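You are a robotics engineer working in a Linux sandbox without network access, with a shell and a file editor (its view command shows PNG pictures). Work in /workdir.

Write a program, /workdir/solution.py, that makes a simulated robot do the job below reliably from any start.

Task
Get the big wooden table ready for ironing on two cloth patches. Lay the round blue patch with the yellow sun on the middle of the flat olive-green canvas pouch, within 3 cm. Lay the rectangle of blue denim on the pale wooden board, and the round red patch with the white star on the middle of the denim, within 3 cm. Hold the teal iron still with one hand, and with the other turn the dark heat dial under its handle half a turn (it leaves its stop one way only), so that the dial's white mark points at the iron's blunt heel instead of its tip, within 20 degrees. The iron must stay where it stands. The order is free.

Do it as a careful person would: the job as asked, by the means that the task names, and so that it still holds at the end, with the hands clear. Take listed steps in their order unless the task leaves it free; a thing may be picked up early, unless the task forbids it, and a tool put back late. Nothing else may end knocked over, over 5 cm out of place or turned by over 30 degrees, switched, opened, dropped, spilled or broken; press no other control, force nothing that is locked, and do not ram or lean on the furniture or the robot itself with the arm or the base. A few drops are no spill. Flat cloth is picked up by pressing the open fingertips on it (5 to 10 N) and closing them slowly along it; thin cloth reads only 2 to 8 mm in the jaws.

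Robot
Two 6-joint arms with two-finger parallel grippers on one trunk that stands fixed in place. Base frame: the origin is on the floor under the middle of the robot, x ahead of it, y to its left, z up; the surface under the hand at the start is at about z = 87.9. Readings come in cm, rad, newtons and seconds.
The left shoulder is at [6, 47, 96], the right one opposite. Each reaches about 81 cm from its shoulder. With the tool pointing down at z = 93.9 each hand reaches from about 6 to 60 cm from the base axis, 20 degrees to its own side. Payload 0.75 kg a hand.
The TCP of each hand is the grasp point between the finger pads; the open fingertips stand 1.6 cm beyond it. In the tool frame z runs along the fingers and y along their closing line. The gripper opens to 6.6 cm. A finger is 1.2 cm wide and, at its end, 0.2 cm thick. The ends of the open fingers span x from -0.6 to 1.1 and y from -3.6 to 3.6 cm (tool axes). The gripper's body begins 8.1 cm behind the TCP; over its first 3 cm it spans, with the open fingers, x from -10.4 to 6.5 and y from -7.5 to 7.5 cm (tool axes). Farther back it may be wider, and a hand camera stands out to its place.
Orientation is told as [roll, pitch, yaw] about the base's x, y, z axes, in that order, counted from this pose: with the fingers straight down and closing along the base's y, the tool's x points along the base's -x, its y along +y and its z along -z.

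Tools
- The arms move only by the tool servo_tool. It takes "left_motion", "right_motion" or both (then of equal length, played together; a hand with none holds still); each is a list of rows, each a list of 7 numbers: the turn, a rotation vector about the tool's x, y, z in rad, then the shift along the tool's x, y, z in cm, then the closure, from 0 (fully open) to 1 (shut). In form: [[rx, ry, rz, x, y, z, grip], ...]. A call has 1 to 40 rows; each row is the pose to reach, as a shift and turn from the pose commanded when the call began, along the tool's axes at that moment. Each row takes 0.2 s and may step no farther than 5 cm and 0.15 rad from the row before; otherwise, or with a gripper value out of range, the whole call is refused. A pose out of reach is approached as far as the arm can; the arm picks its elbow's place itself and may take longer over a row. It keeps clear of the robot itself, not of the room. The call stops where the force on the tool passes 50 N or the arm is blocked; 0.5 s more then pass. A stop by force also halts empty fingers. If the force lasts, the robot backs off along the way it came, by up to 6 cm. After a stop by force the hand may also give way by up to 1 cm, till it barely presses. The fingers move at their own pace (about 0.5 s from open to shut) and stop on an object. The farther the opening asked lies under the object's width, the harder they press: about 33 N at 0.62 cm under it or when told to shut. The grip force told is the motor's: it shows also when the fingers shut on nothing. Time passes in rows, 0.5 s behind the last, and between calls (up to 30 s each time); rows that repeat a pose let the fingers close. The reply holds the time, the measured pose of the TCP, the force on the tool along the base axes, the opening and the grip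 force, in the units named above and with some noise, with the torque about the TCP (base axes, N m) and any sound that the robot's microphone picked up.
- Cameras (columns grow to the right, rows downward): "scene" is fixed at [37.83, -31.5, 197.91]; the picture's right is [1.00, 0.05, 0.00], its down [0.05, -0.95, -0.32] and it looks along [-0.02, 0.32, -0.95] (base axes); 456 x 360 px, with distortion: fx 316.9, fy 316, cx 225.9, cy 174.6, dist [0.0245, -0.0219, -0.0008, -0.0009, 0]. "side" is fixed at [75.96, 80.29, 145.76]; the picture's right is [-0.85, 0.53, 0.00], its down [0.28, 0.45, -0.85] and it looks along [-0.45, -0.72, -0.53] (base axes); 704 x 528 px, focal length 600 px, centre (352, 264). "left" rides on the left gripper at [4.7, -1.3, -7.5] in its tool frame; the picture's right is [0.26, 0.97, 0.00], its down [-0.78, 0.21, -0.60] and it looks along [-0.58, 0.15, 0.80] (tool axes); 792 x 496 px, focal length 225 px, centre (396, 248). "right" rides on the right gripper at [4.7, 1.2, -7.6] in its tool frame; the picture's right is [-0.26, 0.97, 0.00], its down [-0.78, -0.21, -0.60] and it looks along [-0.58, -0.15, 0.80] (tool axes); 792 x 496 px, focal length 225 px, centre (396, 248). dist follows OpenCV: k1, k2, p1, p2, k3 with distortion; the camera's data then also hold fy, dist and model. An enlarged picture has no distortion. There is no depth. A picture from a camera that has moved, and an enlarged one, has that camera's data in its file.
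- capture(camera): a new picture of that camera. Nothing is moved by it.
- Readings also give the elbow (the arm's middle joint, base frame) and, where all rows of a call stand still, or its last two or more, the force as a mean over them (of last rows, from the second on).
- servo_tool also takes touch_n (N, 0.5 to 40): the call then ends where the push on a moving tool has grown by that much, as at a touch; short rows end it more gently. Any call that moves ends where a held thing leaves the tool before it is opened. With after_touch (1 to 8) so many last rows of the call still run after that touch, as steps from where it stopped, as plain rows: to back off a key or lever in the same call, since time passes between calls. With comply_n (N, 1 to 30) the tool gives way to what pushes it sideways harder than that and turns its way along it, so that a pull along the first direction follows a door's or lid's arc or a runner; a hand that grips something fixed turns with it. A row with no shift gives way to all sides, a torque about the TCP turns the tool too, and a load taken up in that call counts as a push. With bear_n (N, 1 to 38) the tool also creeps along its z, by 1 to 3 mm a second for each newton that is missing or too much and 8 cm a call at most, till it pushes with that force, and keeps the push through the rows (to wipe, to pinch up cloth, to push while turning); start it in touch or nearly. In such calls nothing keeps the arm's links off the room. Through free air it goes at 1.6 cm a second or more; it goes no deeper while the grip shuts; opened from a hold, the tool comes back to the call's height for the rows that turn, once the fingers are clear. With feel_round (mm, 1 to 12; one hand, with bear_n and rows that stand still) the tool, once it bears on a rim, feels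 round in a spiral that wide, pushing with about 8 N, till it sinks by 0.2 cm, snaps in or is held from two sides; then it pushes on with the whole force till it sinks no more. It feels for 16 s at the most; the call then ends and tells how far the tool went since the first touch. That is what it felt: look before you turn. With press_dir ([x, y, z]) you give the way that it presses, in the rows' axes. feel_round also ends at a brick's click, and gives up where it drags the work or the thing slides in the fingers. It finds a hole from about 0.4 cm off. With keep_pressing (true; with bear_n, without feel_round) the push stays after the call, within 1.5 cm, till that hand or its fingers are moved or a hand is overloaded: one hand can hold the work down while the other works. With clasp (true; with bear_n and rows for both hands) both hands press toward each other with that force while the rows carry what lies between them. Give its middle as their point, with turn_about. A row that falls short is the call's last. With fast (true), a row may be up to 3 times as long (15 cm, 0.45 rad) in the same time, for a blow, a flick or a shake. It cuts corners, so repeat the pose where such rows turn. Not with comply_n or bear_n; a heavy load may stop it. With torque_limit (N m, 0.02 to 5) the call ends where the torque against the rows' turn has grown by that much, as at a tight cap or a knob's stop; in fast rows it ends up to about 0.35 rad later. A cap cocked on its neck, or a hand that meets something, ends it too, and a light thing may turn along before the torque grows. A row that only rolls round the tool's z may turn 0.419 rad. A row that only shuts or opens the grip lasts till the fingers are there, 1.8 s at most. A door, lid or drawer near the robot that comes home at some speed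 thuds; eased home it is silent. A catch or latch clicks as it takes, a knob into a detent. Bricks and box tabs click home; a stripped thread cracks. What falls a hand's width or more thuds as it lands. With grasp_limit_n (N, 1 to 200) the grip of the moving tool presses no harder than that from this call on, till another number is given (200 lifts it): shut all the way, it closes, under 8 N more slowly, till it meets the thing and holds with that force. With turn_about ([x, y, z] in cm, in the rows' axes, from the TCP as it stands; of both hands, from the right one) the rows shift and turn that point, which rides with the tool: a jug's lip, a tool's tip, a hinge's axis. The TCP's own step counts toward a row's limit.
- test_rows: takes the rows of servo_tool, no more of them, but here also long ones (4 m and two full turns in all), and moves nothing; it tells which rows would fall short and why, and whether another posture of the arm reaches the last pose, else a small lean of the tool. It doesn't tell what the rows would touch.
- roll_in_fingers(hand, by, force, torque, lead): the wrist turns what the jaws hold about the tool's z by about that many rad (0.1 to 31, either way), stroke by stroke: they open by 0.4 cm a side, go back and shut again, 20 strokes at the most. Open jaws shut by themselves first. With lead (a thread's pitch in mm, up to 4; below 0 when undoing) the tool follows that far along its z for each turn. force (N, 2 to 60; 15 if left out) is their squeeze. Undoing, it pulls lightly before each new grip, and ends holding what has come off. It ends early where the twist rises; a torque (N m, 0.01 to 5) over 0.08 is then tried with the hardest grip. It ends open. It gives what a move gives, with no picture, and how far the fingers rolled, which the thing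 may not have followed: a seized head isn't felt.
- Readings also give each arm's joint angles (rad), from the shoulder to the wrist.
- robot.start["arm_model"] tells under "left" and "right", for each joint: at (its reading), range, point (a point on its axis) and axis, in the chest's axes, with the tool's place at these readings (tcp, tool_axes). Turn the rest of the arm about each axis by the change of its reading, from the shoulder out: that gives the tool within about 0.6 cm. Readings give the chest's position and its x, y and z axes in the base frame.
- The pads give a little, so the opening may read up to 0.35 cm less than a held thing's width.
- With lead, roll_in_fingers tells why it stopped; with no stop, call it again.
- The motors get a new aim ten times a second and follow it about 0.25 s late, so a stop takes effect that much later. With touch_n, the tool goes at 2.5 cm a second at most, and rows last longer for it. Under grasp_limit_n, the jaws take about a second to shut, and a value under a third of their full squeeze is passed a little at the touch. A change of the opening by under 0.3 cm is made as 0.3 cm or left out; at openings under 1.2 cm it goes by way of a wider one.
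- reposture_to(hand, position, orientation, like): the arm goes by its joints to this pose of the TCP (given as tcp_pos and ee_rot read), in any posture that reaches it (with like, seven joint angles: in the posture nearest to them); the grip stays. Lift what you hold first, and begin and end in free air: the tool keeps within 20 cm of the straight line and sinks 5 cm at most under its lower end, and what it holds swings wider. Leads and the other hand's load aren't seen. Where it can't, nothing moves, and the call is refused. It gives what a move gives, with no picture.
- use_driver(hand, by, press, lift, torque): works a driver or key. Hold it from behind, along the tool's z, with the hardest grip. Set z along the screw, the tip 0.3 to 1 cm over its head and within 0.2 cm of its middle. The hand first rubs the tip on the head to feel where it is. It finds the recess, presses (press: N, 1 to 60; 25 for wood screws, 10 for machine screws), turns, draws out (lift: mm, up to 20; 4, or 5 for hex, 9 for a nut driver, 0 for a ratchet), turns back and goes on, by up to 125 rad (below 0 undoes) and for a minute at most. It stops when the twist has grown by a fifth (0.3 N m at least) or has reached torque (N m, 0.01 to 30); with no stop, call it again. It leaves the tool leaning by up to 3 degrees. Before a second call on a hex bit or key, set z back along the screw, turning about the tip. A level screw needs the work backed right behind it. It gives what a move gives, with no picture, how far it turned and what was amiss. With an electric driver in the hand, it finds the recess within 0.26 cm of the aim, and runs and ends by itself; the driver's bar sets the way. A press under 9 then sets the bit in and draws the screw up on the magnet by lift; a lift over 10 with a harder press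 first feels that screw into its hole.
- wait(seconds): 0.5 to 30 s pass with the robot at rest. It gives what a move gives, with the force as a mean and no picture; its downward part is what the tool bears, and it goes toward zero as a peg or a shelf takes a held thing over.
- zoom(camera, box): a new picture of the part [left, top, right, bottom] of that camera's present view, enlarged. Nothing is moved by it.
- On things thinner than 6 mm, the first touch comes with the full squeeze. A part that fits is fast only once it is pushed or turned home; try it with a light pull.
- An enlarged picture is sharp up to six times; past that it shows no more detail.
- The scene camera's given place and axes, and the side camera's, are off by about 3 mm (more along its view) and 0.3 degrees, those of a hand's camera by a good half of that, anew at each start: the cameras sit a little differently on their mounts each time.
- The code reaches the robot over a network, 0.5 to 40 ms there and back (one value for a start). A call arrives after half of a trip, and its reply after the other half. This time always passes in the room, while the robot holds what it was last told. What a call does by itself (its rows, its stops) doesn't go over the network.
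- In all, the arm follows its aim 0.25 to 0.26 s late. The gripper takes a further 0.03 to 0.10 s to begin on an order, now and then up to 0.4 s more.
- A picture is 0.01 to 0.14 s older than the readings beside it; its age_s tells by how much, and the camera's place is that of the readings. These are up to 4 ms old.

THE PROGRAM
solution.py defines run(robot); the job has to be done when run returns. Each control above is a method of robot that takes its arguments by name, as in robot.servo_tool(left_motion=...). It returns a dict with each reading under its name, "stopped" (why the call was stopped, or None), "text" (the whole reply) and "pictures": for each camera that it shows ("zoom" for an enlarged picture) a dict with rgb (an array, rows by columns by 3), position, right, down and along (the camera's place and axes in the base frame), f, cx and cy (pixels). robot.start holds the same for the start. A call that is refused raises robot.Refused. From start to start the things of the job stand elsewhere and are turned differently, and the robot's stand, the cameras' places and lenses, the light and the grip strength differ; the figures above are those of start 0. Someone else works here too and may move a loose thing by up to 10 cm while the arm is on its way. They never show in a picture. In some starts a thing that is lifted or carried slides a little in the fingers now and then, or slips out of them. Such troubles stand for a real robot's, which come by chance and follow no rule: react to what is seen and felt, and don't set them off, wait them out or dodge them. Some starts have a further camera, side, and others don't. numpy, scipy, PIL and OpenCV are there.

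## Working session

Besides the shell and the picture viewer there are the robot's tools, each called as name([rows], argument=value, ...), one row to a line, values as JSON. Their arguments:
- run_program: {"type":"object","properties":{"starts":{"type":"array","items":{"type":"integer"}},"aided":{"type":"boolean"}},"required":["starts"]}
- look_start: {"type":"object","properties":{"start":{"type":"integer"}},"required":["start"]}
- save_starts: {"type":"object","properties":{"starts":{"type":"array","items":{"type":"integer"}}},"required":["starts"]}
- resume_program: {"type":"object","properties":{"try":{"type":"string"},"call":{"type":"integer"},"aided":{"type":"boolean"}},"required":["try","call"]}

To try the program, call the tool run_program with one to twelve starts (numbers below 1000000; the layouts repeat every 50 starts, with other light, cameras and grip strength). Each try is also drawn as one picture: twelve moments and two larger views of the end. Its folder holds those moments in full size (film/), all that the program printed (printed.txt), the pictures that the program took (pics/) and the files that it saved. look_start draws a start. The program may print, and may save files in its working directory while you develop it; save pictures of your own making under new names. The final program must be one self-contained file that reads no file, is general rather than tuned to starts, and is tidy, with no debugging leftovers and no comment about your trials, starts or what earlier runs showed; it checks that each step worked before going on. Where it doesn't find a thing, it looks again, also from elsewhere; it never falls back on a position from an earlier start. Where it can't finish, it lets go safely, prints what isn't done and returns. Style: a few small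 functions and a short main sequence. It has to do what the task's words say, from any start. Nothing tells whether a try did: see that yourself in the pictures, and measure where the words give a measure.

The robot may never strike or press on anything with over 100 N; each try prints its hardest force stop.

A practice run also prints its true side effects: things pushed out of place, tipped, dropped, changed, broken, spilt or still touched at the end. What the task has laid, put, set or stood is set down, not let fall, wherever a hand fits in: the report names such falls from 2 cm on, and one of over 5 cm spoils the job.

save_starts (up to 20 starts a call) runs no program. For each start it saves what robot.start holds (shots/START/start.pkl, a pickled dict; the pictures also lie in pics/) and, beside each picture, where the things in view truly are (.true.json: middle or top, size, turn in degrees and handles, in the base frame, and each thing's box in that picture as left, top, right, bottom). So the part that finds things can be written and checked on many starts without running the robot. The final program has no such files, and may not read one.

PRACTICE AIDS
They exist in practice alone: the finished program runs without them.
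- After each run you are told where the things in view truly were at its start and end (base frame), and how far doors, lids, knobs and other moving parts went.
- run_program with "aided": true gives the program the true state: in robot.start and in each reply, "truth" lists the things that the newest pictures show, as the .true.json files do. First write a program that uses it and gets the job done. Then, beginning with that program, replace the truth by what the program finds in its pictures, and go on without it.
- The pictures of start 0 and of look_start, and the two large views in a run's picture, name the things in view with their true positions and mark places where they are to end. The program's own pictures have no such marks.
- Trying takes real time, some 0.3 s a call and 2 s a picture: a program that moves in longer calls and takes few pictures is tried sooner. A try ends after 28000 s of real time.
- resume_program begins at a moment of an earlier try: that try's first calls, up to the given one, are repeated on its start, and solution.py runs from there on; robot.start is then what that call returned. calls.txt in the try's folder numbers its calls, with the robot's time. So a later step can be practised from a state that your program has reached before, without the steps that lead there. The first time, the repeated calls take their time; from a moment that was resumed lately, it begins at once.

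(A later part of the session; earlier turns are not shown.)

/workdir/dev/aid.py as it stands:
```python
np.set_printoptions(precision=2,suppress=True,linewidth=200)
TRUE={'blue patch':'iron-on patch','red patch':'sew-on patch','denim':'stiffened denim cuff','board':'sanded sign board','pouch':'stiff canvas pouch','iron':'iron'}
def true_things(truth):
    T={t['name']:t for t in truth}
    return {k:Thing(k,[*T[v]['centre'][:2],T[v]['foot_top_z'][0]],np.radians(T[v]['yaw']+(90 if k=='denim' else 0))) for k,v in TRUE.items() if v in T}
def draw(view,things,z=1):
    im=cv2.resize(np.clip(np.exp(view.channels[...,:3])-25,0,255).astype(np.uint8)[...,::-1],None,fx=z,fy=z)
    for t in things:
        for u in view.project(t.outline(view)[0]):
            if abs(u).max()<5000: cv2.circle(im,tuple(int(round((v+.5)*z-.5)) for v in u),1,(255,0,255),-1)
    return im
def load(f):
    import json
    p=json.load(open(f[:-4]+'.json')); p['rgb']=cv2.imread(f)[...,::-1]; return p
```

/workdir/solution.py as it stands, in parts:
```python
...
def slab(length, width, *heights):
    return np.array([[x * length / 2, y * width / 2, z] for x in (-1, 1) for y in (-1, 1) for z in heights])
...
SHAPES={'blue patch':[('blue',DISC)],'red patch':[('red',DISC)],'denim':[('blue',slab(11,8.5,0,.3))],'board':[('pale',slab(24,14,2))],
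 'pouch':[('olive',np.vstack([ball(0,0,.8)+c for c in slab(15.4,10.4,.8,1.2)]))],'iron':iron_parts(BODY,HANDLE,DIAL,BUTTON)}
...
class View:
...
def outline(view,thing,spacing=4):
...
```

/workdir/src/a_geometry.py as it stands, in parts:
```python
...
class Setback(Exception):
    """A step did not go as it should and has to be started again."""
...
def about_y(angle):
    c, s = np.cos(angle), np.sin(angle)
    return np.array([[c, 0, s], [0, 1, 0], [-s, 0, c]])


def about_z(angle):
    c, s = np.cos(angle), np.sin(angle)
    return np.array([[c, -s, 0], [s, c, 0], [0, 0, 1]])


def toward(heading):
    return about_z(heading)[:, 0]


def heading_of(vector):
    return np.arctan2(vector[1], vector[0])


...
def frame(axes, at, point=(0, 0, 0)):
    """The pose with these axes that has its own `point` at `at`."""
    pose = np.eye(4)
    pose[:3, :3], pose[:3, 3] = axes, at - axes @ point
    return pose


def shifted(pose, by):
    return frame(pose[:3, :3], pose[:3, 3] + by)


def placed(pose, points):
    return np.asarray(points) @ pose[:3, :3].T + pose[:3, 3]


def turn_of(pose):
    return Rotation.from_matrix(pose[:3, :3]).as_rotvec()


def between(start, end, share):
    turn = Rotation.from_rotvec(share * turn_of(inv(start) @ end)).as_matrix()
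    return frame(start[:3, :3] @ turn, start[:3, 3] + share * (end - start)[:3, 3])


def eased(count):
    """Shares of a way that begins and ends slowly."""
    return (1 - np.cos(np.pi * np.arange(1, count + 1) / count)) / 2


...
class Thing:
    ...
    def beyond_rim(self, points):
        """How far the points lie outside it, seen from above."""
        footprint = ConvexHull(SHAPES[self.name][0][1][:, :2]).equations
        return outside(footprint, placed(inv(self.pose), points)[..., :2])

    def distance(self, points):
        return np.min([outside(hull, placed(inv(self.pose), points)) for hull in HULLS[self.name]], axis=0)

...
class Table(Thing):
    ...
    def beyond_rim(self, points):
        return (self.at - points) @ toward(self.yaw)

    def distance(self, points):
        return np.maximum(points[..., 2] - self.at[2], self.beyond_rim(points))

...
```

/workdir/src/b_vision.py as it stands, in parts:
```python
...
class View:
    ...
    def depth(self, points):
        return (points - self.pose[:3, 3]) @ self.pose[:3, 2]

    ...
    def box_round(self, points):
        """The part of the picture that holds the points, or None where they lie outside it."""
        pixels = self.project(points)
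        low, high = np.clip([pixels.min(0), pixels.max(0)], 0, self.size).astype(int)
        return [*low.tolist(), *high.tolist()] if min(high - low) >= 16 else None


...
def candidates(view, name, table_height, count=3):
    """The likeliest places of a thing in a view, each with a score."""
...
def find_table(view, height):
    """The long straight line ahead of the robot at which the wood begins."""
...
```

View /workdir/dev/v.png

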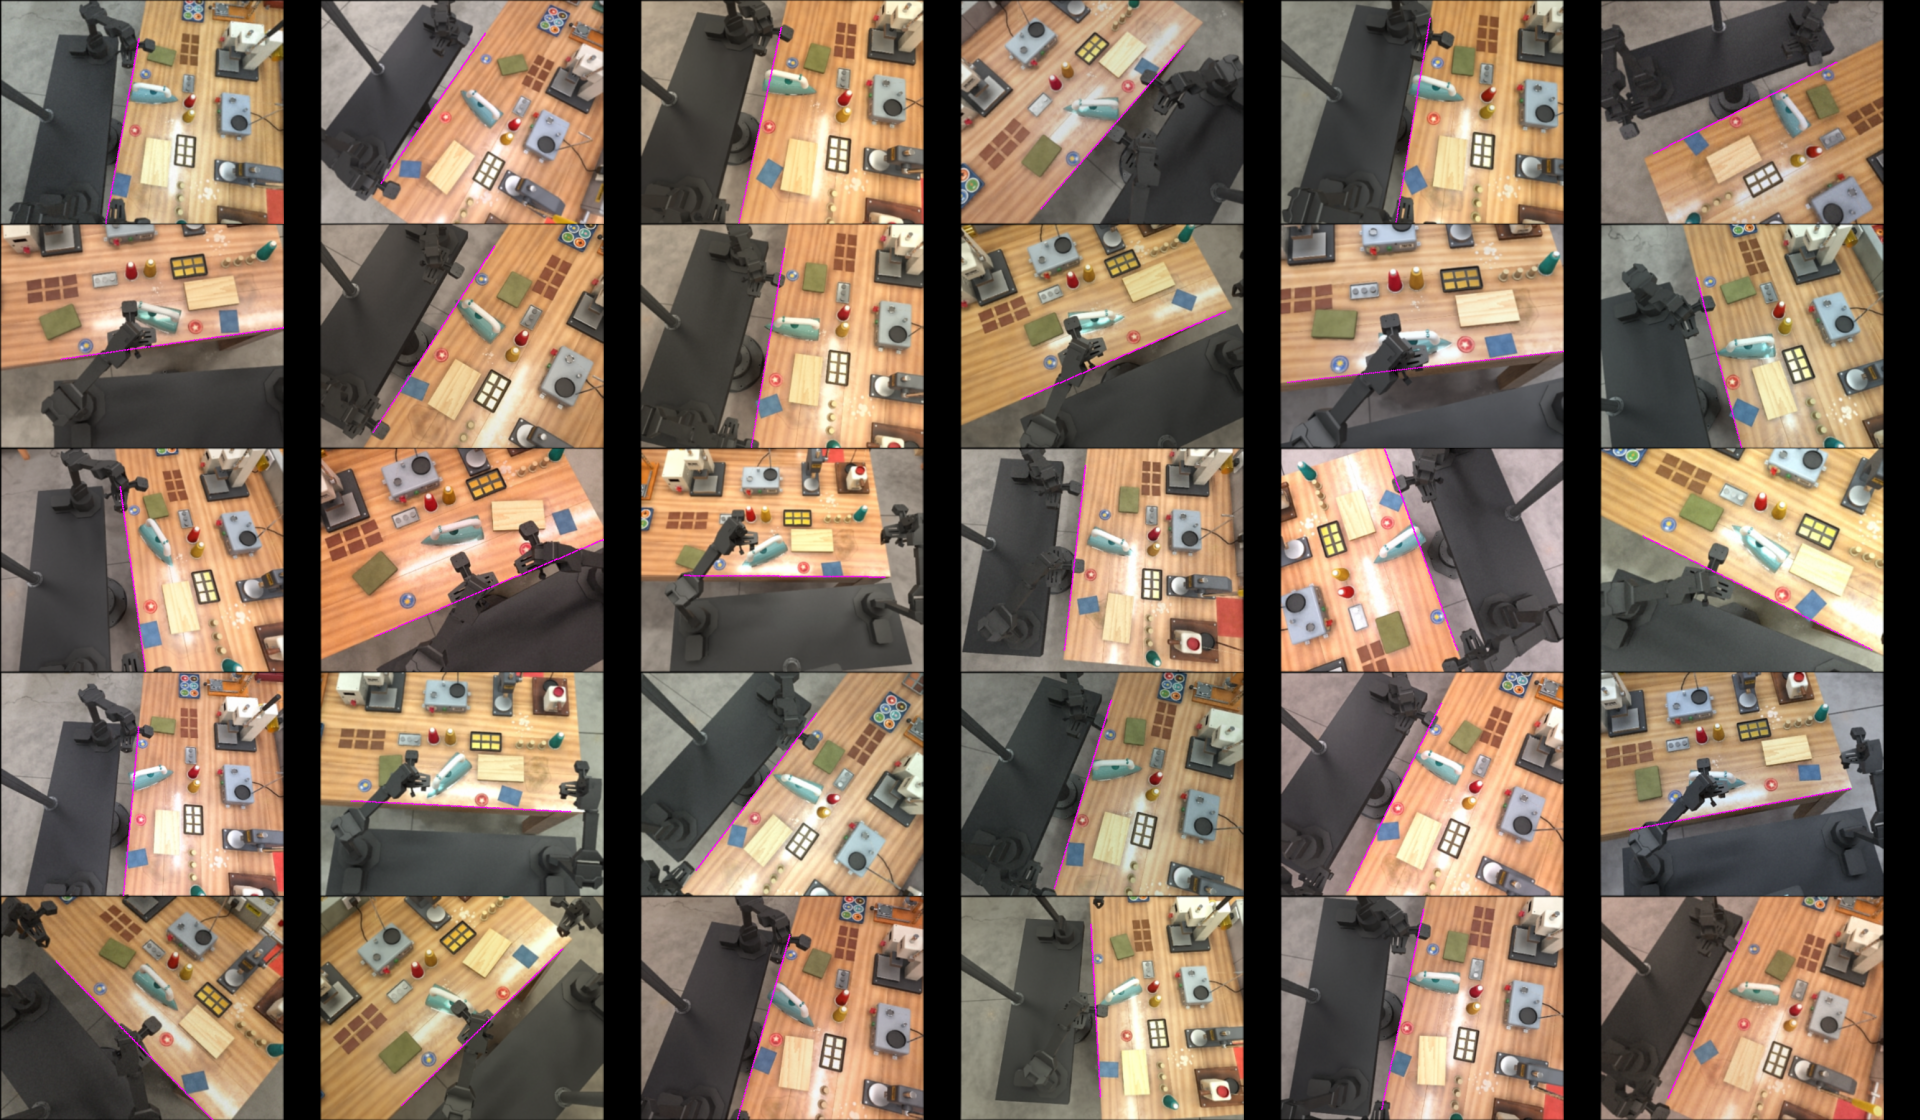

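```bash
cd /workdir/src && cat > c_arm.py <<'E'
# ---------------------------------------------------------------- the arms

UPPER_ARM, UPPER_ARM_LEAN, FOREARM, HAND = 30.587, 0.196, 30.0, 19.97
# The joints' ranges, less the postures with a straight elbow or wrist.
LOWEST = np.array([-3.05, -1.8, 0.4, -3.1, 0.1, -3.1])
HIGHEST = np.array([3.05, 1.2, 3.0, 3.1, 2.2, 3.1])
OPEN = 6.6
TIPS = np.array([0, 0, 1.6])
# Balls (x, y, z, radius) that fill a finger, counted from its inner face, and the rest of the hand.
FINGER_BALLS = np.array([(0, 0.1, 1.1, 0.5), (0, 0.4, -0.9, 1.2), (-1.6, 1, -4, 1.1), (1.6, 1, -4, 1.1),
                         (0, 1, -6.5, 2)])
HAND_BALLS = np.array([*((0, y, -8.7, 2.2) for y in (-6, -3, 0, 3, 6)), (5.3, -1, -8.3, 1.6), (5.3, 1, -8.3, 1.6),
                       (-8.5, 0, -11.3, 3.1), *((0, 0, z, 3.8) for z in (-12, -16, -20))])


def pointing(heading, dip=np.pi / 2, roll=0.0):
    """Tool axes with the fingers along `heading`, `dip` below level; unrolled, the camera is underneath."""
    return about_z(heading) @ about_y(np.pi / 2 + dip) @ about_z(roll)


def gaps(balls, others):
    """How far each ball is from the nearest of the others."""
    apart = norm(balls[..., :, None, :3] - others[..., None, :, :3], axis=-1)
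    return (apart - others[..., None, :, 3]).min(-1) - balls[..., 3]


class Arm:
    """One arm. Its poses are the readings, put right by what the hand's camera last saw."""

    def __init__(self, robot, side):
        self.robot, self.side, self.reading = robot, side, robot.start
        self.sign = 1 if side == "left" else -1
        self.shoulder = np.array([6.0, 47.0 * self.sign, 96.0])
        self.opening = OPEN
        self.shift, self.twist = np.zeros(3), np.eye(3)

    def read(self, name):
        return np.array(self.reading[f"{self.side}_{name}"])

    @property
    def joints(self):
        return self.read("joint angles")[[0, 1, 3, 4, 5, 6]] * (-self.sign, 1, 1, -self.sign, 1, -self.sign)

    @property
    def read_pose(self):
        return frame(Rotation.from_euler("xyz", self.read("ee_rot")).as_matrix() @ pointing(0), self.read("tcp_pos"))

    @property
    def pose(self):
        return frame(self.read_pose[:3, :3] @ self.twist, self.read("tcp_pos") + self.shift)

    @pose.setter
    def pose(self, seen):
        self.shift, self.twist = seen[:3, 3] - self.read("tcp_pos"), self.read_pose[:3, :3].T @ seen[:3, :3]

    def forward(self, joints):
        """The tool's pose and the elbow's place at these joint angles."""
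        waist, lift, bend, roll, pitch, spin = joints
        elbow = self.shoulder + self.shift + UPPER_ARM * about_z(waist) @ about_y(lift + UPPER_ARM_LEAN) @ UP
        forearm = about_z(waist) @ about_y(lift + bend)
        hand = forearm @ about_z(roll) @ about_y(pitch) @ about_z(spin)
        return frame(hand @ self.twist, elbow + (FOREARM * forearm + HAND * hand) @ UP), elbow

    def inverse(self, pose):
        """The joint angles for a pose; beyond the arm's reach they have a straight elbow."""
        hand = pose[:3, :3] @ self.twist.T
        wrist = pose[:3, 3] - self.shift - HAND * hand[:, 2] - self.shoulder
        fold = np.arccos(min((wrist @ wrist - UPPER_ARM ** 2 - FOREARM ** 2) / (2 * UPPER_ARM * FOREARM), 1))
        lift = np.arccos(wrist[2] / norm(wrist)) - np.arctan2(np.sin(fold), UPPER_ARM / FOREARM + np.cos(fold))
        rest = (about_z(heading_of(wrist)) @ about_y(lift + fold)).T @ hand
        return np.array([heading_of(wrist), lift - UPPER_ARM_LEAN, fold + UPPER_ARM_LEAN, heading_of(rest[:, 2]),
                         np.arccos(np.clip(rest[2, 2], -1, 1)), np.arctan2(rest[2, 1], -rest[2, 0])])

    def leeway(self, pose):
        """The least that any joint has left to go at a pose; below 0 it is out of reach."""
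        joints = self.inverse(pose)
        return min(*(joints - LOWEST), *(HIGHEST - joints))

    def balls(self, joints):
        """Balls that fill the open hand and the forearm; the first four are the fingers' ends."""
        pose, elbow = self.forward(joints)
        finger = FINGER_BALLS + (0, OPEN / 2, 0, 0)
        hand = np.r_[np.c_[finger, finger * (1, -1, 1, 1)].reshape(-1, 4), HAND_BALLS]
        forearm = np.linspace(placed(pose, -HAND * UP), elbow, 7)
        return np.r_[np.c_[placed(pose, hand[:, :3]), hand[:, 3]], np.c_[forearm, np.full(7, 3.3)]]

    def follow(self, poses, openings=None, **options):
        """Play the poses as rows; a call that ends early is a setback."""
        openings = np.broadcast_to(self.opening if openings is None else openings, len(poses))
        start = self.pose
        for first in range(0, len(poses), 40):
            steps = [inv(start) @ pose for pose in poses[first:first + 40]]
            rows = np.array([[*turn_of(step), *step[:3, 3], 1 - opening / OPEN]
                             for step, opening in zip(steps, openings[first:])])
            self.reading = self.robot.servo_tool(**{f"{self.side}_motion": rows.tolist()}, **options)
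            self.opening, start = openings[first + len(rows) - 1], start @ steps[-1]
            if self.reading["stopped"]:
                raise Setback(f"the {self.side} arm was stopped: {self.reading['stopped']}")

    def glide(self, pose, stride=1.5, **options):
        """Go straight to a pose, by about `stride` a row."""
        start = self.pose
        way = max(norm((pose - start)[:3, 3]), 18 * norm(turn_of(inv(start) @ pose)))
        self.follow([between(start, pose, share) for share in eased(int(way / stride) + 2)], **options)

    def settle(self, pose):
        """Glide to a pose, and again while the soft joints rest off it."""
        for _ in range(3):
            self.glide(pose, stride=1.0)
            if norm((pose - self.pose)[:3, 3]) < 0.2:
                break
        self.expect(pose, 1.2)

    def expect(self, pose, within):
        if norm((pose - self.pose)[:3, 3]) > within or norm(turn_of(inv(self.pose) @ pose)) > within / 10:
            raise Setback(f"the {self.side} hand did not get where it was sent")

    def bearing(self, force):
        """The options with which a call presses down."""
        return {"bear_n": force, "press_dir": (-self.pose[2, :3]).tolist()}

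    def touch_down(self, force, **options):
        self.follow([self.pose] * 10, **self.bearing(force), **options)

    def set_jaws(self, opening, rows=1, **options):
        self.follow([self.pose] * rows, np.linspace(self.opening, opening, rows + 1)[1:], **options)

    def grip(self, what, force, least, most, **options):
        """Shut the jaws and check that they have met something of the right width."""
        self.set_jaws(0, grasp_limit_n=force, **options)
        self.check_grip(what, least, most)

    def check_grip(self, what, least, most):
        if not least <= self.read("finger_gap") <= most:
            raise Setback(f"the {what} is not in the jaws, which read {self.read('finger_gap'):.1f} cm")


E
cat > d_work.py <<'E'
# ---------------------------------------------------------------- the workplace

NOMINAL_HEIGHT = 88.0  # the table's height in the survey; each hand's camera finds its own height above it
BASES = {"denim": ("board",), "blue patch": ("pouch",), "red patch": ("board", "denim")}


class Workplace:
    """Both arms and what is known of the things on the table."""

    def __init__(self, robot):
        self.robot = robot
        self.arms = [Arm(robot, "left"), Arm(robot, "right")]
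        self.things = {"table": find_table(View(robot.start["pictures"]["scene"]), NOMINAL_HEIGHT)}
        self.dial_turn = 0.0

    def __getitem__(self, name):
        if name not in self.things:
            raise Setback(f"the {name} is nowhere to be seen")
        return self.things[name]

    def capture(self, camera):
        return View(self.robot.capture(camera=camera)["pictures"][camera])

    def zoom(self, camera, box):
        return View(self.robot.zoom(camera=camera, box=box)["pictures"]["zoom"])

    def survey(self):
        """Take the hands out of the way and find everything anew."""
        for arm in self.arms:
            self.park(arm)
        view = self.capture("scene")
        self.things = {"table": find_table(view, NOMINAL_HEIGHT)}
        for name in SHAPES:
            self.search(name, view, lambda box: self.zoom("scene", box))

    def search(self, name, view, enlarge):
        """Take the likeliest place in a view at which an enlarged picture shows the thing's outline."""
        for _, thing in candidates(view, name, NOMINAL_HEIGHT):
            box = view.box_round(placed(thing.pose, slab(*np.ptp(SHAPES[name][0][1], axis=0)[:2] + 8, 0, 8)))
            if box is None:
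                continue
            close_up = enlarge(box)
            centimetre = close_up.focal[0] / close_up.depth(thing.at)
            self.rest_on_base(thing, close_up)
            fit(close_up, [thing], centimetre * np.array([2, 1.2, 0.7, 0.5, 0.5]), [2])
            if thing.match > 0.6 and thing.seen > 0.4:
                self.things[name] = thing
                return

    def rest_on_base(self, thing, view):
        """Move a thing along the line of sight up onto what it lies on."""
        for base in (self.things[name] for name in BASES.get(thing.name, ()) if name in self.things):
            sight = view.pose[:3, 3] - thing.at
            raised = thing.at + sight * (base.top - thing.at)[2] / sight[2]
            if base.beyond_rim(raised) < 0:
                thing.at = raised

    def hand_view(self, arm, box=None):
        view = self.capture(arm.side) if box is None else self.zoom(arm.side, box)
        view.pose = arm.pose @ inv(arm.read_pose) @ view.pose
        return view

    def look(self, arm, *wanted, reaches=(30, 20, 12, 7, 4, 4)):
        """Put the hand's pose and the wanted things right by the hand's camera."""
        view = self.hand_view(arm)
        mount = inv(view.pose) @ arm.pose
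        landmarks = [copy.copy(thing) for thing in self.things.values() if thing not in wanted]
        fit(view, [*wanted, *landmarks], reaches, [1] * len(wanted) + [0.3] * len(landmarks), (1, 0.04))
        for thing in wanted:
            if thing.match < 0.45 or thing.seen < 0.1:
                raise Setback(f"the {thing.name} is not where it was")
        arm.pose = view.pose @ mount
        return view

    def clearance(self, balls):
        """How far each ball is from the table and the things on it."""
        return np.min([thing.distance(balls[..., :3]) for thing in self.things.values()], axis=0) - balls[..., 3]

    def ease(self, arm, *poses):
        """A score for how freely an arm can take these poses; below 0 it cannot."""
        leeway = min(arm.leeway(pose) for pose in poses)
        if leeway < 0:
            return -np.inf
        room = min(self.clearance(arm.balls(arm.inverse(pose))[4:]).min() for pose in poses)
        return min(room, 3) + 10 * min(leeway, 0.3) if room > 0.3 else -np.inf

    def travel(self, arm, pose, room=3.0):
        """Go to a pose by the joints, with the shoulder raised just enough to keep clear of everything."""
        start, end = arm.joints, arm.inverse(pose)
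        other = next(other.balls(other.joints) for other in self.arms if other is not arm)

        def route(lift):
            shares = eased(int(max(abs(end - start).sum() / 0.09, 45 * lift)) + 3)[:, None]
            across = np.clip((shares - lift / 3) / (1 - 2 * lift / 3), 0, 1)
            raised = np.minimum(3 * np.minimum(shares, 1 - shares), lift)
            return start + across * (end - start) - raised * np.eye(6)[1]

        def freedom(path):
            balls = np.array([arm.balls(joints) for joints in path])
            free = np.minimum(self.clearance(balls), gaps(balls, other)).min(1)
            return min(free.min(), room, 0.9 * free[0], 0.9 * free[-1])

        lift = max(np.arange(0, 0.8, 0.06), key=lambda lift: freedom(route(lift)) - lift)
        arm.follow([arm.forward(joints)[0] for joints in route(lift)])
        arm.expect(pose, 3)

    def approach(self, arm, thing, pose, offsets):
        """Come up to a pose that goes with a thing, by way of offsets from it, and look at each but the last."""
        relative = inv(thing.pose) @ pose
        self.travel(arm, shifted(pose, offsets[0]))
        for offset in offsets[1:]:
            self.look(arm, thing)
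            arm.settle(shifted(thing.pose @ relative, offset))

    def park(self, arm):
        pose = frame(pointing(0.8 * arm.sign, 1.47), arm.shoulder + (16, 17 * arm.sign, 20))
        if norm((pose - arm.pose)[:3, 3]) > 4:
            self.travel(arm, pose)

    def arm_for(self, *things):
        return min(self.arms, key=lambda arm: max(norm(thing.at - arm.shoulder) for thing in things))


def best(options, score, what):
    scores = [score(option) for option in options]
    if max(scores, default=-np.inf) == -np.inf:
        raise Setback(f"there is no room or reach to {what}")
    return options[np.argmax(scores)]


E
cat > e_patch.py <<'E'
# ---------------------------------------------------------------- the patches

HEADINGS = np.radians(np.arange(-180, 180, 15))
PATCH_GRIP = (4.5, 6.58)


def take_patch(work, arm, patch):
    """A patch is stiff and wider than the jaws: wedge its rim between the fingertips and pinch it there."""
    neighbours = [thing for thing in work.things.values()
                  if thing is not patch and thing.at[2] == patch.at[2] and not isinstance(thing, Table)]

    def score(pose):
        tracks = placed(pose, [(x, y, TIPS[2]) for x in (-0.6, 1, 2.6) for y in (-3.6, 3.6)])
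        room = min(2, -work["table"].beyond_rim(tracks).max(), *(n.beyond_rim(tracks).min() for n in neighbours))
        return work.ease(arm, pose, shifted(pose, 7 * UP)) + 3 * room - 15 * abs(pose[2, 0])

    poses = [frame(pointing(heading, np.pi / 2 - lean), patch.at + 3 * toward(heading), TIPS)
             for heading in HEADINGS for lean in (0, 0.15, -0.15, 0.3, -0.3)]
    pose = best(poses, lambda pose: score(pose) - 0.2 * abs(arm.inverse(pose)[5]), f"take the {patch.name}")
    work.approach(arm, patch, pose, (7 * UP, 2.5 * UP, 0.9 * UP))
    arm.touch_down(2)
    inward = np.cross(arm.pose[:3, 1], -UP)
    arm.glide(shifted(arm.pose, 2.4 * inward), stride=0.4, **arm.bearing(2))
    arm.grip(patch.name, 12, *PATCH_GRIP)
    del work.things[patch.name]
    arm.glide(shifted(arm.pose, 3.5 * UP))
    arm.check_grip(patch.name, *PATCH_GRIP)


def put_patch(work, arm, name, base):
    """Set the held patch down on the middle of its base and draw the fingers off its rim."""
    ahead = 0.6 + np.sqrt(3.5 ** 2 - (arm.read("finger_gap") / 2) ** 2)

    def score(pose):
        spin = abs(arm.inverse(pose) - arm.joints)[5]
        return work.ease(arm, pose, shifted(pose, 2 * UP)) - 10 * abs(pose[2, 0]) + 4 * pose[2, 0] - 0.3 * spin

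    poses = [frame(pointing(heading, np.pi / 2 - lean), base.top + ahead * toward(heading), TIPS)
             for heading in HEADINGS for lean in (0, 0.15, -0.15, 0.3, -0.3, -0.45)]
    work.approach(arm, base, best(poses, score, f"lay the {name}"), (2 * UP, 0.9 * UP))
    arm.check_grip(name, *PATCH_GRIP)
    arm.touch_down(2)
    arm.set_jaws(OPEN)
    outward = np.cross(arm.pose[:3, 1], UP)
    arm.glide(shifted(arm.pose, 1.5 * outward + 2 * UP), stride=0.6)
    arm.glide(shifted(arm.pose, 3 * UP))


def lay_patch(work, name):
    patch, base = work[name], work[BASES[name][-1]]
    arm = work.arm_for(patch, base)
    take_patch(work, arm, patch)
    put_patch(work, arm, name, base)


E
cd /workdir && cat > dev/dbg.py <<'E'

# ======== debugging wrapper (development only)
import functools, sys, os
LOG=open('log.txt','w'); TR={}; NP=[0]
def log(*a): print(*a,file=LOG,flush=True)
def tstr(k):
    t=TR.get(TRUE.get(k,k))
    return '-' if not t else f"{t['centre']} yaw {t.get('yaw')} tilt {t.get('tilt')} {t.get('now','')}"
class Spy:
    def __init__(s,r): s.r=r; s.start=r.start; s.Refused=r.Refused; s.n=0
    def __getattr__(s,name):
        def call(**kw):
            s.n+=1; o=getattr(s.r,name)(**kw); TR.update({t['name']:t for t in o.get('truth') or []})
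            if name=='servo_tool':
                f=sys._getframe(1); st=[]
                while f and f.f_code.co_name not in('run','main'): st.append(f.f_code.co_name); f=f.f_back
                for h in('left','right'):
                    if h+'_motion' in kw: log(s.n,o['time_s'],h[0],'<'.join(st[1:4]),len(kw[h+'_motion']),np.round(kw[h+'_motion'][-1][3:],1),o[h+'_tcp_pos'],'F',o[h+'_contact_force'],'gap',o[h+'_finger_gap'],o[h+'_gripper_force'],o['stopped'] or '',*[f'{k}={v}' for k,v in o.items() if not k.startswith(('left','right','chest','time','text','stopped','truth','pictures'))])
            return o
        return call
_fit=fit
def fit(view,things,reaches,plays,camera_play=(1e-6,1e-6)):
    p0=view.pose.copy(); a0=[t.at.copy() for t in things]; _fit(view,things,reaches,plays,camera_play); NP[0]+=1
    hand=camera_play[0]>1e-3
    log('  fit',NP[0],*(['cam',(view.pose-p0)[:3,3],np.degrees(turn_of(view.pose@inv(p0))).round(1)] if hand else []),*[f'| {t.name} m{t.match:.2f} s{t.seen:.2f}'+(f' at {t.at} {np.degrees(t.yaw):.0f} d{norm(t.at-a):.1f} true {tstr(t.name)}' if p>=1 else '') for t,a,p in zip(things,a0,plays) if t.seen>0 or p>=1])
    if hand or things[0].match<.75: cv2.imwrite(f'fit{NP[0]:03d}.jpg',draw(view,things))
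def peek(work,at,r=9,cam='side'):
    if cam not in work.robot.start['pictures']: cam='scene'
    box=View(work.robot.start['pictures'][cam]).box_round(at+slab(1.4*r,1.4*r,-r/3,r/2))
    if box:
        NP[0]+=1; cv2.imwrite(f'peek{NP[0]:03d}.jpg',work.robot.zoom(camera=cam,box=box)['pictures']['zoom']['rgb'][...,::-1])
E
cat > dev/m1.py <<'E'
def run(robot):
    robot=Spy(robot); work=Workplace(robot)
    for k in range(3):
        try:
            work.survey()
            if norm((work['blue patch'].at-work['pouch'].at)[:2])<2: break
            lay_patch(work,'blue patch')
        except Setback as e:
            print(e); log('SETBACK',e)
            for a in work.arms: a.set_jaws(OPEN)
    print(work['blue patch'].at-work['pouch'].at)
E
cat > dev/mk <<'E'
#!/bin/bash
cd /workdir; if [ -z "$1" ]; then cat src/*.py > solution.py; else cat src/*.py dev/aid.py dev/dbg.py dev/$1.py > solution.py; fi; python3 -m py_compile solution.py && wc -l solution.py
E
chmod +x dev/mk; dev/mk m1; python3 -c "
import pickle;s=pickle.load(open('shots/0/start.pkl','rb'));print([j['range'] for j in s['arm_model']['left']['joints']])"
```

```text
732 solution.pyTraceback (most recent call last):
  File "<string>", line 2, in <module>
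    import pickle;s=pickle.load(open('shots/0/start.pkl','rb'));print([j['range'] for j in s['arm_model']['left']['joints']])
                                                                                           ~~~~~~~~~~~~~~~~~~~~~~^^^^^^^^^^
KeyError: 'joints'
```

run_program(starts=[0,3,14], aided=true)

```text
start 0: the program crashed; ended at 86 s after 56 calls; force stops 0; side effects: rise patch is still touched; picture: runs/017_start0/film.png
truly, at the start (base frame, cm): iron-on patch middle [38.1, 28.9, 88.1], turned -131.0 degrees; stiff canvas pouch middle [48.2, 42.4, 88.9], turned -15.0 degrees; stiffened denim cuff middle [27.9, -36.7, 88.1], turned 171.0 degrees; sanded sign board middle [45.9, -24.2, 88.9], turned -96.0 degrees; sew-on patch middle [33.8, -7.6, 88.1], turned 72.0 degrees; iron middle [44.6, 13.6, 95.5], turned 172.0 degrees; iron heat dial middle [43.1, 13.8, 95.8], turned to 0.0 degrees (shut 0.0, open 270.0); yarn core middle [57.6, -47.5, 90.4], turned -96.0 degrees; thread cone middle [58.9, -54.7, 93.7], turned -146.0 degrees; yarn core middle [58.2, -41.5, 90.4], turned -96.0 degrees; yarn core middle [58.8, -35.6, 90.4], turned -96.0 degrees; thread cone middle [64.5, 10.1, 93.7], turned 108.0 degrees
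truly, at the end (base frame, cm): iron-on patch middle [21.3, 64.3, 114.3], turned -90.0 degrees; stiff canvas pouch middle [48.2, 42.4, 88.9], turned -15.0 degrees; stiffened denim cuff middle [27.9, -36.7, 88.1], turned 171.0 degrees; sanded sign board middle [45.9, -24.2, 88.9], turned -96.0 degrees; sew-on patch middle [33.8, -7.6, 88.1], turned 72.0 degrees; iron middle [44.6, 13.6, 95.5], turned 172.0 degrees; iron heat dial middle [43.1, 13.8, 95.8], turned to 0.0 degrees (shut 0.0, open 270.0); thread cone middle [58.9, -54.7, 93.7], turned -146.0 degrees
truly, parts that move: iron heat dial turns from 0 (shut) to 270 (open) degrees: 0 at the start, 0 to 0 on the way, 0 at the end
the blue patch is not where it was
the blue patch is nowhere to be seen
Traceback (most recent call last):
  File "solution.py", line 732, in run
    print(work['blue patch'].at-work['pouch'].at)
          ~~~~^^^^^^^^^^^^^^
  File "solution.py", line 509, in __getitem__
    raise Setback(f"the {name} is nowhere to be seen")
<run_path>.Setback: the blue patch is nowhere to be seen

start 3: the program crashed; ended at 86 s after 47 calls; force stops 0; side effects: none; picture: runs/017_start3/film.png
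truly, at the start (base frame, cm): iron-on patch middle [46.1, 27.6, 87.2], turned -58.0 degrees; stiff canvas pouch middle [59.3, 35.0, 88.1], turned -91.0 degrees; stiffened denim cuff middle [42.2, -32.6, 87.2], turned -89.0 degrees; sanded sign board middle [56.9, -31.6, 88.1], turned -96.0 degrees; sew-on patch middle [44.7, -18.6, 87.2], turned -105.0 degrees; iron middle [53.6, 2.8, 94.6], turned -145.0 degrees; iron heat dial middle [52.4, 2.0, 95.0], turned to 0.0 degrees (shut 0.0, open 270.0)
truly, at the end (base frame, cm): iron-on patch middle [59.5, 35.2, 89.2], turned -49.0 degrees; stiff canvas pouch middle [59.3, 35.0, 88.1], turned -91.0 degrees; stiffened denim cuff middle [42.2, -32.6, 87.2], turned -89.0 degrees; sanded sign board middle [56.9, -31.6, 88.1], turned -96.0 degrees; sew-on patch middle [44.7, -18.6, 87.2], turned -105.0 degrees; iron middle [53.6, 2.8, 94.6], turned -145.0 degrees; iron heat dial middle [52.4, 2.0, 95.0], turned to 0.0 degrees (shut 0.0, open 270.0)
truly, parts that move: iron heat dial turns from 0 (shut) to 270 (open) degrees: 0 at the start, 0 to 0 on the way, 0 at the end
the left hand did not get where it was sent
the blue patch is nowhere to be seen
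Traceback (most recent call last):
  File "solution.py", line 732, in run
    print(work['blue patch'].at-work['pouch'].at)
          ~~~~^^^^^^^^^^^^^^
  File "solution.py", line 509, in __getitem__
    raise Setback(f"the {name} is nowhere to be seen")
<run_path>.Setback: the blue patch is nowhere to be seen

start 14: the program crashed; ended at 68 s after 55 calls; force stops 0; side effects: rise patch is still touched; picture: runs/017_start14/film.png
truly, at the start (base frame, cm): iron-on patch middle [35.1, 35.3, 87.7], turned 109.0 degrees; stiff canvas pouch middle [39.4, 49.6, 88.6], turned -113.0 degrees; stiffened denim cuff middle [27.0, -27.1, 87.7], turned -179.0 degrees; sanded sign board middle [44.9, -17.9, 88.6], turned -95.0 degrees; sew-on patch middle [29.2, -11.4, 87.7], turned -72.0 degrees; iron middle [38.0, 11.5, 95.2], turned -62.0 degrees; iron heat dial middle [38.7, 10.2, 95.5], turned to 0.0 degrees (shut 0.0, open 270.0); thread cone middle [58.3, -48.2, 93.3], turned -145.0 degrees; yarn core middle [56.9, -41.1, 90.1], turned -95.0 degrees; yarn core middle [57.4, -35.1, 90.1], turned -95.0 degrees; thread cone middle [63.0, 16.6, 93.3], turned 109.0 degrees; thread cone middle [62.2, 7.6, 93.3], turned 22.0 degrees; yarn core middle [58.0, -29.1, 90.1], turned -95.0 degrees; wound bobbin middle [62.9, 26.0, 88.5], turned -95.0 degrees
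truly, at the end (base frame, cm): iron-on patch middle [18.7, 60.7, 112.8], turned -177.0 degrees; stiff canvas pouch middle [39.4, 49.6, 88.6], turned -113.0 degrees; stiffened denim cuff middle [27.0, -27.1, 87.7], turned -179.0 degrees; sanded sign board middle [44.9, -17.9, 88.6], turned -95.0 degrees; sew-on patch middle [29.2, -11.4, 87.7], turned -72.0 degrees; iron middle [38.0, 11.5, 95.2], turned -62.0 degrees; iron heat dial middle [38.7, 10.2, 95.5], turned to 0.0 degrees (shut 0.0, open 270.0)
truly, parts that move: iron heat dial turns from 0 (shut) to 270 (open) degrees: 0 at the start, 0 to 0 on the way, 0 at the end
the blue patch is nowhere to be seen
the blue patch is nowhere to be seen
Traceback (most recent call last):
  File "solution.py", line 732, in run
    print(work['blue patch'].at-work['pouch'].at)
          ~~~~^^^^^^^^^^^^^^
  File "solution.py", line 509, in __getitem__
    raise Setback(f"the {name} is nowhere to be seen")
<run_path>.Setback: the blue patch is nowhere to be seen
```

```bash
cd /workdir && sed -n '1,50p' runs/017_start0/log.txt | cut -c1-260; python3 -c "
import pickle;s=pickle.load(open('shots/0/start.pkl','rb'));print(s['arm_model']['left']['range'])"; ls runs/017_start0
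```

```text
  fit 1 | table m0.91 s0.90 at [27.19 -0.   88.  ] -6 d0.0 true -
1 8.9 l travel<park<survey 40 [ 5.  43.6  2.4  0. ] [25.25, 62.71, 115.95] F [10.0, 6.9, 11.3] gap 6.6 0.1 
2 11.2 l travel<park<survey 9 [1.2 3.2 0.5 0. ] [22.16, 64.44, 115.39] F [8.5, 7.9, 10.8] gap 6.6 0.1 
3 14.8 r travel<park<survey 15 [  8.  -17.   -0.1   0. ] [22.13, -64.18, 115.68] F [5.3, -3.9, 6.3] gap 6.6 0.1 
  fit 2 | table m0.92 s1.00 at [27.22 -0.01 88.  ] -6 d0.1 true -
  fit 3 | iron m0.93 s0.97 at [44.42 13.32 88.  ] 172 d0.7 true [44.6, 13.6, 95.5] yaw 172.0 tilt 0 
  fit 4 | pouch m1.00 s1.00 at [47.76 41.91 88.  ] 166 d0.3 true [48.2, 42.4, 88.9] yaw -15.0 tilt 0 
  fit 5 | board m0.99 s1.00 at [ 45.85 -24.26  88.  ] 85 d0.2 true [45.9, -24.2, 88.9] yaw -96.0 tilt 0 
  fit 6 | denim m1.00 s1.00 at [ 28.05 -36.83  88.  ] 81 d0.2 true [27.9, -36.7, 88.1] yaw 171.0 tilt 0 
  fit 7 | blue patch m0.99 s0.68 at [37.91 28.49 88.  ] 1 d0.2 true [38.1, 28.9, 88.1] yaw -131.0 tilt 0 
  fit 8 | red patch m0.93 s1.00 at [33.77 -7.83 88.  ] -2 d0.3 true [33.8, -7.6, 88.1] yaw 72.0 tilt 0 
11 25.4 l travel<approach<take_patch 31 [ 15.3 -38.9  18.5   0. ] [40.67, 27.42, 96.5] F [-5.0, 3.2, 0.7] gap 6.6 0.1 
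  fit 9 cam [-0.36 -0.43 -0.15] [ 0.4 -0.2  1. ] | blue patch m1.00 s1.00 at [37.82 28.56 88.  ] 3 d0.1 true [38.1, 28.9, 88.1] yaw -131.0 tilt 0  | iron m0.69 s0.15 | pouch m0.99 s0.75
13 27.3 l glide<settle<approach 6 [-0.1 -0.1  4.3  0. ] [40.8, 27.15, 92.41] F [2.0, -1.5, 6.4] gap 6.6 0.1 
14 28.2 l glide<settle<approach 2 [0.2 0.3 0.2 0. ] [40.74, 27.49, 92.08] F [3.0, -3.3, 5.8] gap 6.6 0.0 
  fit 10 cam [-0.46  0.31 -0.32] [ 0.6 -0.  -1.6] | blue patch m0.13 s1.00 at [38.08 28.32 88.  ] 2 d0.4 true [40.0, 27.5, 88.1] yaw -130.0 tilt 0  | iron m0.27 s0.13 | pouch m0.74 s0.43
SETBACK the blue patch is not where it was
16 29.2 l set_jaws 1 [0. 0. 0. 0.] [40.72, 27.5, 92.06] F [4.2, -2.7, 6.4] gap 6.6 0.1 
17 29.9 r set_jaws 1 [0. 0. 0. 0.] [22.12, -64.19, 115.68] F [5.2, -4.7, 5.1] gap 6.6 0.0 
18 37.1 l travel<park<survey 33 [ 33.5  23.9 -24.1   0. ] [22.85, 64.67, 115.73] F [-5.8, -6.5, -10.8] gap 6.6 0.0 
  fit 11 | table m0.92 s1.00 at [27.22 -0.01 88.  ] -6 d0.1 true -
  fit 12 | iron m0.91 s0.97 at [44.42 13.32 88.  ] 172 d0.7 true [44.6, 13.6, 95.5] yaw 172.0 tilt 0 
  fit 13 | pouch m0.98 s1.00 at [47.76 41.91 88.  ] 166 d0.3 true [48.2, 42.4, 88.9] yaw -15.0 tilt 0 
  fit 14 | board m1.00 s1.00 at [ 45.85 -24.26  88.  ] 84 d0.2 true [45.9, -24.2, 88.9] yaw -96.0 tilt 0 
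  fit 15 | denim m1.00 s1.00 at [ 28.05 -36.83  88.  ] 81 d0.2 true [27.9, -36.7, 88.1] yaw 171.0 tilt 0 
  fit 16 | blue patch m0.94 s0.66 at [39.79 27.13 88.  ] 1 d0.4 true [40.0, 27.5, 88.1] yaw -130.0 tilt 0 
  fit 17 | red patch m0.93 s1.00 at [33.77 -7.83 88.  ] -2 d0.3 true [33.8, -7.6, 88.1] yaw 72.0 tilt 0 
26 48.6 l travel<approach<take_patch 35 [ 14.4 -40.4  17.8   0. ] [42.39, 27.52, 96.74] F [-11.2, 7.0, -1.6] gap 6.6 0.0 
  fit 18 cam [-0.05 -0.23 -0.08] [ 0.3 -0.1  0.3] | blue patch m1.00 s0.97 at [39.67 27.11 88.  ] 3 d0.1 true [40.0, 27.5, 88.1] yaw -130.0 tilt 0  | table m1.00 s0.23 | iron m0.82 s0.09 | pouch m0.98 s0.73
28 50.5 l glide<settle<approach 6 [-0.7  0.1  4.4  0. ] [43.26, 27.17, 92.8] F [1.4, -2.1, 7.0] gap 6.6 0.0 
29 51.4 l glide<settle<approach 2 [0.2 0.5 0.5 0. ] [43.1, 27.61, 92.18] F [3.8, -2.5, 7.0] gap 6.6 0.1 
  fit 19 cam [-0.02  0.13  0.01] [-0.1 -0.2 -0.1] | blue patch m1.00 s0.99 at [39.68 27.22 88.  ] 5 d0.1 true [40.0, 27.5, 88.1] yaw -130.0 tilt 0  | iron m0.74 s0.01 | pouch m0.87 s0.69
31 52.8 l glide<settle<approach 3 [0.1 0.2 1.5 0. ] [43.07, 27.76, 90.78] F [3.9, -2.1, 6.5] gap 6.6 0.2 
32 55.3 l touch_down<take_patch<lay_patch 10 [0. 0. 0. 0.] [43.02, 27.8, 90.13] F [1.7, -1.2, 6.3] gap 6.6 0.0 
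33 57.2 l glide<take_patch<lay_patch 7 [ 2.4 -0.   0.   0. ] [41.55, 27.99, 89.6] F [24.3, -7.4, 7.4] gap 6.58 0.0 
34 58.2 l set_jaws<grip<take_patch 1 [ 0. -0. -0.  1.] [41.37, 28.07, 89.57] F [17.2, -4.6, 7.4] gap 6.35 9.9 
35 59.5 l glide<take_patch<lay_patch 4 [-0.1  0.  -3.5  1. ] [40.43, 28.11, 91.39] F [-0.2, 1.1, -9.2] gap 6.35 9.7 
36 63.1 l travel<approach<put_patch 12 [-10.4  14.5  -2.4   1. ] [50.13, 42.85, 94.88] F [-13.2, 1.5, -2.2] gap 6.35 9.8 
  fit 20 cam [-0.02 -0.11  0.12] [-0.2 -0.1  0. ] | pouch m1.00 s0.67 at [47.78 42.02 88.  ] 166 d0.1 true [48.2, 42.4, 88.9] yaw -15.0 tilt 0 
38 64.6 l glide<settle<approach 4 [-0.2  0.8  2.3  1. ] [50.3, 43.34, 93.0] F [2.7, -1.6, 6.7] gap 6.35 9.7 
39 65.6 l glide<settle<approach 2 [0.2 0.3 0.4 1. ] [49.87, 43.58, 92.28] F [5.8, -0.9, 6.1] gap 6.35 9.5 
40 66.5 l glide<settle<approach 2 [-0.  -0.1 -0.3  1. ] [49.87, 43.58, 92.28] F [-5.5, -0.1, 0.2] gap 6.35 10.2 
41 69.0 l touch_down<put_patch<lay_patch 10 [-0.  0.  0.  1.] [49.99, 43.65, 91.77] F [2.2, -0.3, 5.8] gap 6.35 9.5 
42 70.1 l set_jaws<put_patch<lay_patch 1 [0. 0. 0. 0.] [49.94, 43.64, 91.75] F [-11.1, 0.6, -4.4] gap 6.35 9.7 
43 71.8 l glide<put_patch<lay_patch 6 [-1.5  0.  -2.   0. ] [51.03, 44.15, 93.36] F [-19.3, -0.9, -3.3] gap 6.35 10.1 
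44 73.2 l glide<put_patch<lay_patch 4 [ 0.  0. -3.  0.] [51.0, 44.25, 95.08] F [-6.3, -0.6, -7.5] gap 6.35 9.7 
45 80.8 l travel<park<survey 35 [ 15.2  32.3 -19.9   0. ] [22.57, 65.82, 115.92] F [9.5, 8.9, 9.2] gap 6.35 9.5 
  fit 21 | table m0.92 s1.00 at [27.22 -0.01 88.  ] -6 d0.1 true -
  fit 22 | iron m0.91 s0.97 at [44.42 13.32 88.  ] 172 d0.7 true [44.6, 13.6, 95.5] yaw 172.0 tilt 0 
  fit 23 | pouch m0.99 s1.00 at [47.76 41.91 88.  ] 166 d0.3 true [48.2, 42.4, 88.9] yaw -15.0 tilt 0 
[[-3.05433, 3.05433], [-1.81514, 1.22173], [0.0, 0.0], [0.03491, 3.10669], [-3.05433, 3.05433], [-1.8326, 2.19911], [-3.05433, 3.05433]]
calls.txt
film
film.png
fit009.jpg
fit010.jpg
fit018.jpg
fit019.jpg
fit020.jpg
fit026.jpg
fit027.jpg
fit028.jpg
log.txt
pics
printed.txt
solution.py
```

```bash
cd /workdir && grep -v "fit" runs/017_start3/log.txt | cut -c1-200 | sed -n '4,22p'; cat > dev/m2.py <<'E'
def run(robot):
    a=Arm(robot,'left'); a.opening=0
    def t(tag,*x,**k): a.set_jaws(*x,**k); print(tag,x,k,a.read('finger_gap'),a.read('gripper_force'))
    t('open200',OPEN,grasp_limit_n=200); t('again',OPEN)
    t('shut',0,grasp_limit_n=12); t('open',OPEN,3)
    t('shut',0,grasp_limit_n=12); t('lim1',0,grasp_limit_n=1); t('open',OPEN)
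    t('shut',0,grasp_limit_n=200); t('open',OPEN)
    t('6.1',6.1); t('open',OPEN)
    t('5.8',5.8); t('open',OPEN)
    print(a.reading['text'])
E
dev/mk m2
```

```text
4 26.2 r travel<park<survey 22 [  5.7 -13.8   2.2   0. ] [22.16, -64.6, 115.35] F [7.0, -6.7, 9.2] gap 6.6 0.1 
12 38.1 l travel<approach<take_patch 37 [  9.  -44.7  19.    0. ] [48.94, 28.11, 96.2] F [-16.5, 8.3, -2.7] gap 6.6 0.1 
14 40.3 l glide<settle<approach 7 [-0.3 -0.9  5.2  0. ] [49.39, 27.02, 91.36] F [3.6, -1.3, 5.7] gap 6.6 0.1 
15 41.2 l glide<settle<approach 2 [0.5 0.2 0.4 0. ] [48.79, 27.11, 90.5] F [7.9, -4.4, 3.9] gap 6.6 0.0 
16 42.1 l glide<settle<approach 2 [-0.1  0.3 -0.5  0. ] [48.73, 27.43, 90.45] F [-11.0, 5.0, -4.1] gap 6.6 0.0 
18 43.5 l glide<settle<approach 3 [-0.7 -0.   1.4  0. ] [49.68, 27.21, 89.98] F [4.6, -2.5, 5.6] gap 6.6 0.1 
19 44.6 l glide<settle<approach 3 [ 0.4 -0.1  1.   0. ] [49.34, 27.39, 89.07] F [4.7, -0.9, 6.5] gap 6.6 0.0 
20 47.1 l touch_down<take_patch<lay_patch 10 [ 0. -0.  0.  0.] [49.35, 27.34, 88.69] F [4.0, -1.6, 8.7] gap 6.6 0.0 
21 49.1 l glide<take_patch<lay_patch 7 [ 2.4 -0.  -0.   0. ] [47.57, 27.97, 88.7] F [21.3, -6.8, 6.6] gap 6.6 0.1 
22 50.0 l set_jaws<grip<take_patch 1 [-0. -0. -0.  1.] [47.49, 27.98, 88.66] F [20.4, -7.9, 7.2] gap 6.52 10.3 
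23 51.3 l glide<take_patch<lay_patch 4 [-0.  -0.  -3.5  1. ] [46.59, 28.15, 90.43] F [-1.7, 0.8, -9.9] gap 6.52 9.9 
24 56.7 l travel<approach<put_patch 23 [-12.   10.7  -2.    1. ] [61.1, 34.86, 93.91] F [-29.5, 5.7, -5.4] gap 6.52 10.1 
26 58.2 l glide<settle<approach 4 [-0.1  0.4  2.6  1. ] [61.32, 35.38, 91.34] F [-32.4, 6.1, -4.7] gap 6.52 9.7 
27 60.7 l touch_down<put_patch<lay_patch 10 [0. 0. 0. 1.] [61.48, 35.4, 90.53] F [-13.0, 2.4, -0.2] gap 6.52 9.2 
28 62.4 l set_jaws<put_patch<lay_patch 1 [ 0. -0.  0.  0.] [61.48, 35.38, 90.65] F [12.7, -2.8, 6.1] gap 6.6 0.1 
29 64.1 l glide<put_patch<lay_patch 6 [-1.5 -0.  -2.   0. ] [62.58, 35.49, 91.93] F [-22.4, 5.0, -3.7] gap 6.6 0.0 
30 65.0 l glide<put_patch<lay_patch 4 [-0.  0. -3.  0.] [62.55, 35.45, 92.52] F [-11.0, 1.4, -0.1] gap 6.6 0.2 
31 66.9 l travel<park<survey 40 [ 38.4  28.1 -24.4   0. ] [62.55, 35.67, 95.16] F [-2.5, -0.5, -1.0] gap 6.6 0.0 
32 69.2 l travel<park<survey 9 [1.9 1.5 1.7 0. ] [60.67, 37.34, 94.4] F [-30.8, 5.6, -6.6] gap 6.6 0.0 
731 solution.py
```

resume_program(try="017_start0", call=41)

```text
start 0: the program ran to its end; ended at 84 s after 13 calls; force stops 0; side effects: none; picture: runs/018_start0/film.png
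truly, at the start (base frame, cm): iron-on patch middle [38.1, 28.9, 88.1], turned -131.0 degrees; stiff canvas pouch middle [48.2, 42.4, 88.9], turned -15.0 degrees; stiffened denim cuff middle [27.9, -36.7, 88.1], turned 171.0 degrees; sanded sign board middle [45.9, -24.2, 88.9], turned -96.0 degrees; sew-on patch middle [33.8, -7.6, 88.1], turned 72.0 degrees; iron middle [44.6, 13.6, 95.5], turned 172.0 degrees; iron heat dial middle [43.1, 13.8, 95.8], turned to 0.0 degrees (shut 0.0, open 270.0); yarn core middle [57.6, -47.5, 90.4], turned -96.0 degrees; thread cone middle [58.9, -54.7, 93.7], turned -146.0 degrees; yarn core middle [58.2, -41.5, 90.4], turned -96.0 degrees; yarn core middle [58.8, -35.6, 90.4], turned -96.0 degrees; thread cone middle [64.5, 10.1, 93.7], turned 108.0 degrees
truly, at the end (base frame, cm): iron-on patch middle [45.4, 41.8, 90.1], turned -134.0 degrees; stiff canvas pouch middle [48.2, 42.4, 88.9], turned -15.0 degrees; stiffened denim cuff middle [27.9, -36.7, 88.1], turned 171.0 degrees; sanded sign board middle [45.9, -24.2, 88.9], turned -96.0 degrees; sew-on patch middle [33.8, -7.6, 88.1], turned 72.0 degrees; iron middle [44.6, 13.6, 95.5], turned 172.0 degrees; iron heat dial middle [43.1, 13.8, 95.8], turned to 0.0 degrees (shut 0.0, open 270.0); leather label middle [62.5, 40.5, 88.1], turned -94.0 degrees; leather label middle [63.4, 48.9, 88.1], turned -96.0 degrees; leather label middle [69.0, 39.8, 88.1], turned -92.0 degrees; leather label middle [64.3, 57.4, 88.1], turned -96.0 degrees; leather label middle [69.9, 48.3, 88.1], turned -96.0 degrees; steel bobbin middle [65.2, 26.7, 88.9], turned -96.0 degrees; leather label middle [70.7, 56.7, 88.1], turned -94.0 degrees; steel bobbin middle [64.8, 23.1, 88.9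], turned -96.0 degrees; bobbin dish middle [64.8, 23.1, 88.5], turned -96.0 degrees
truly, parts that move: iron heat dial turns from 0 (shut) to 270 (open) degrees: 0 at the start, 0 to 0 on the way, 0 at the end
open200 (6.6,) {'grasp_limit_n': 200} 6.35 9.4
again (6.6,) {} 6.35 9.4
shut (0,) {'grasp_limit_n': 12} 6.35 9.8
open (6.6, 3) {} 6.35 9.4
shut (0,) {'grasp_limit_n': 12} 6.35 9.5
lim1 (0,) {'grasp_limit_n': 1} 6.37 3.6
open (6.6,) {} 6.6 0.1
shut (0,) {'grasp_limit_n': 200} 0.0 25.8
open (6.6,) {} 6.58 0.0
6.1 (6.1,) {} 6.07 0.1
open (6.6,) {} 6.58 0.0
5.8 (5.8,) {} 5.77 0.1
open (6.6,) {} 6.58 0.0
time_s: 83.6
left_tcp_pos: [49.95, 43.72, 91.71]
left_ee_rot: [-0.002, 0.0, 0.504]
left_contact_force: [3.6, -0.2, 2.3]
left_mean force: [0.89, -0.07, 0.35]
left_moment: [-0.07, 0.49, 0.0]
left_finger_gap: 6.58
left_gripper_force: 0.0
left_joint angles: [0.073, 0.353, 0.0, 1.573, 0.002, 1.216, 0.576]
left_elbow: [21.91, 45.8, 122.11]
right_tcp_pos: [22.08, -64.18, 115.69]
right_ee_rot: [0.009, -0.082, -0.798]
right_contact_force: [4.5, -3.0, 4.6]
right_mean force: [4.61, -3.8, 5.29]
right_moment: [0.21, 0.33, -0.02]
right_finger_gap: 6.6
right_gripper_force: 0.1
right_joint angles: [-0.827, -0.408, 0.0, 1.651, 0.012, 1.819, -0.028]
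right_elbow: [1.59, -42.2, 125.89]
left joints allow a turn about the tool's z of: [3.491, -2.443]
chest position: [0.0, -0.0, 96.0]
chest axes: [[1.0, 0.0, 0.0], [0.0, 1.0, 0.0], [0.0, 0.0, 1.0]]
```

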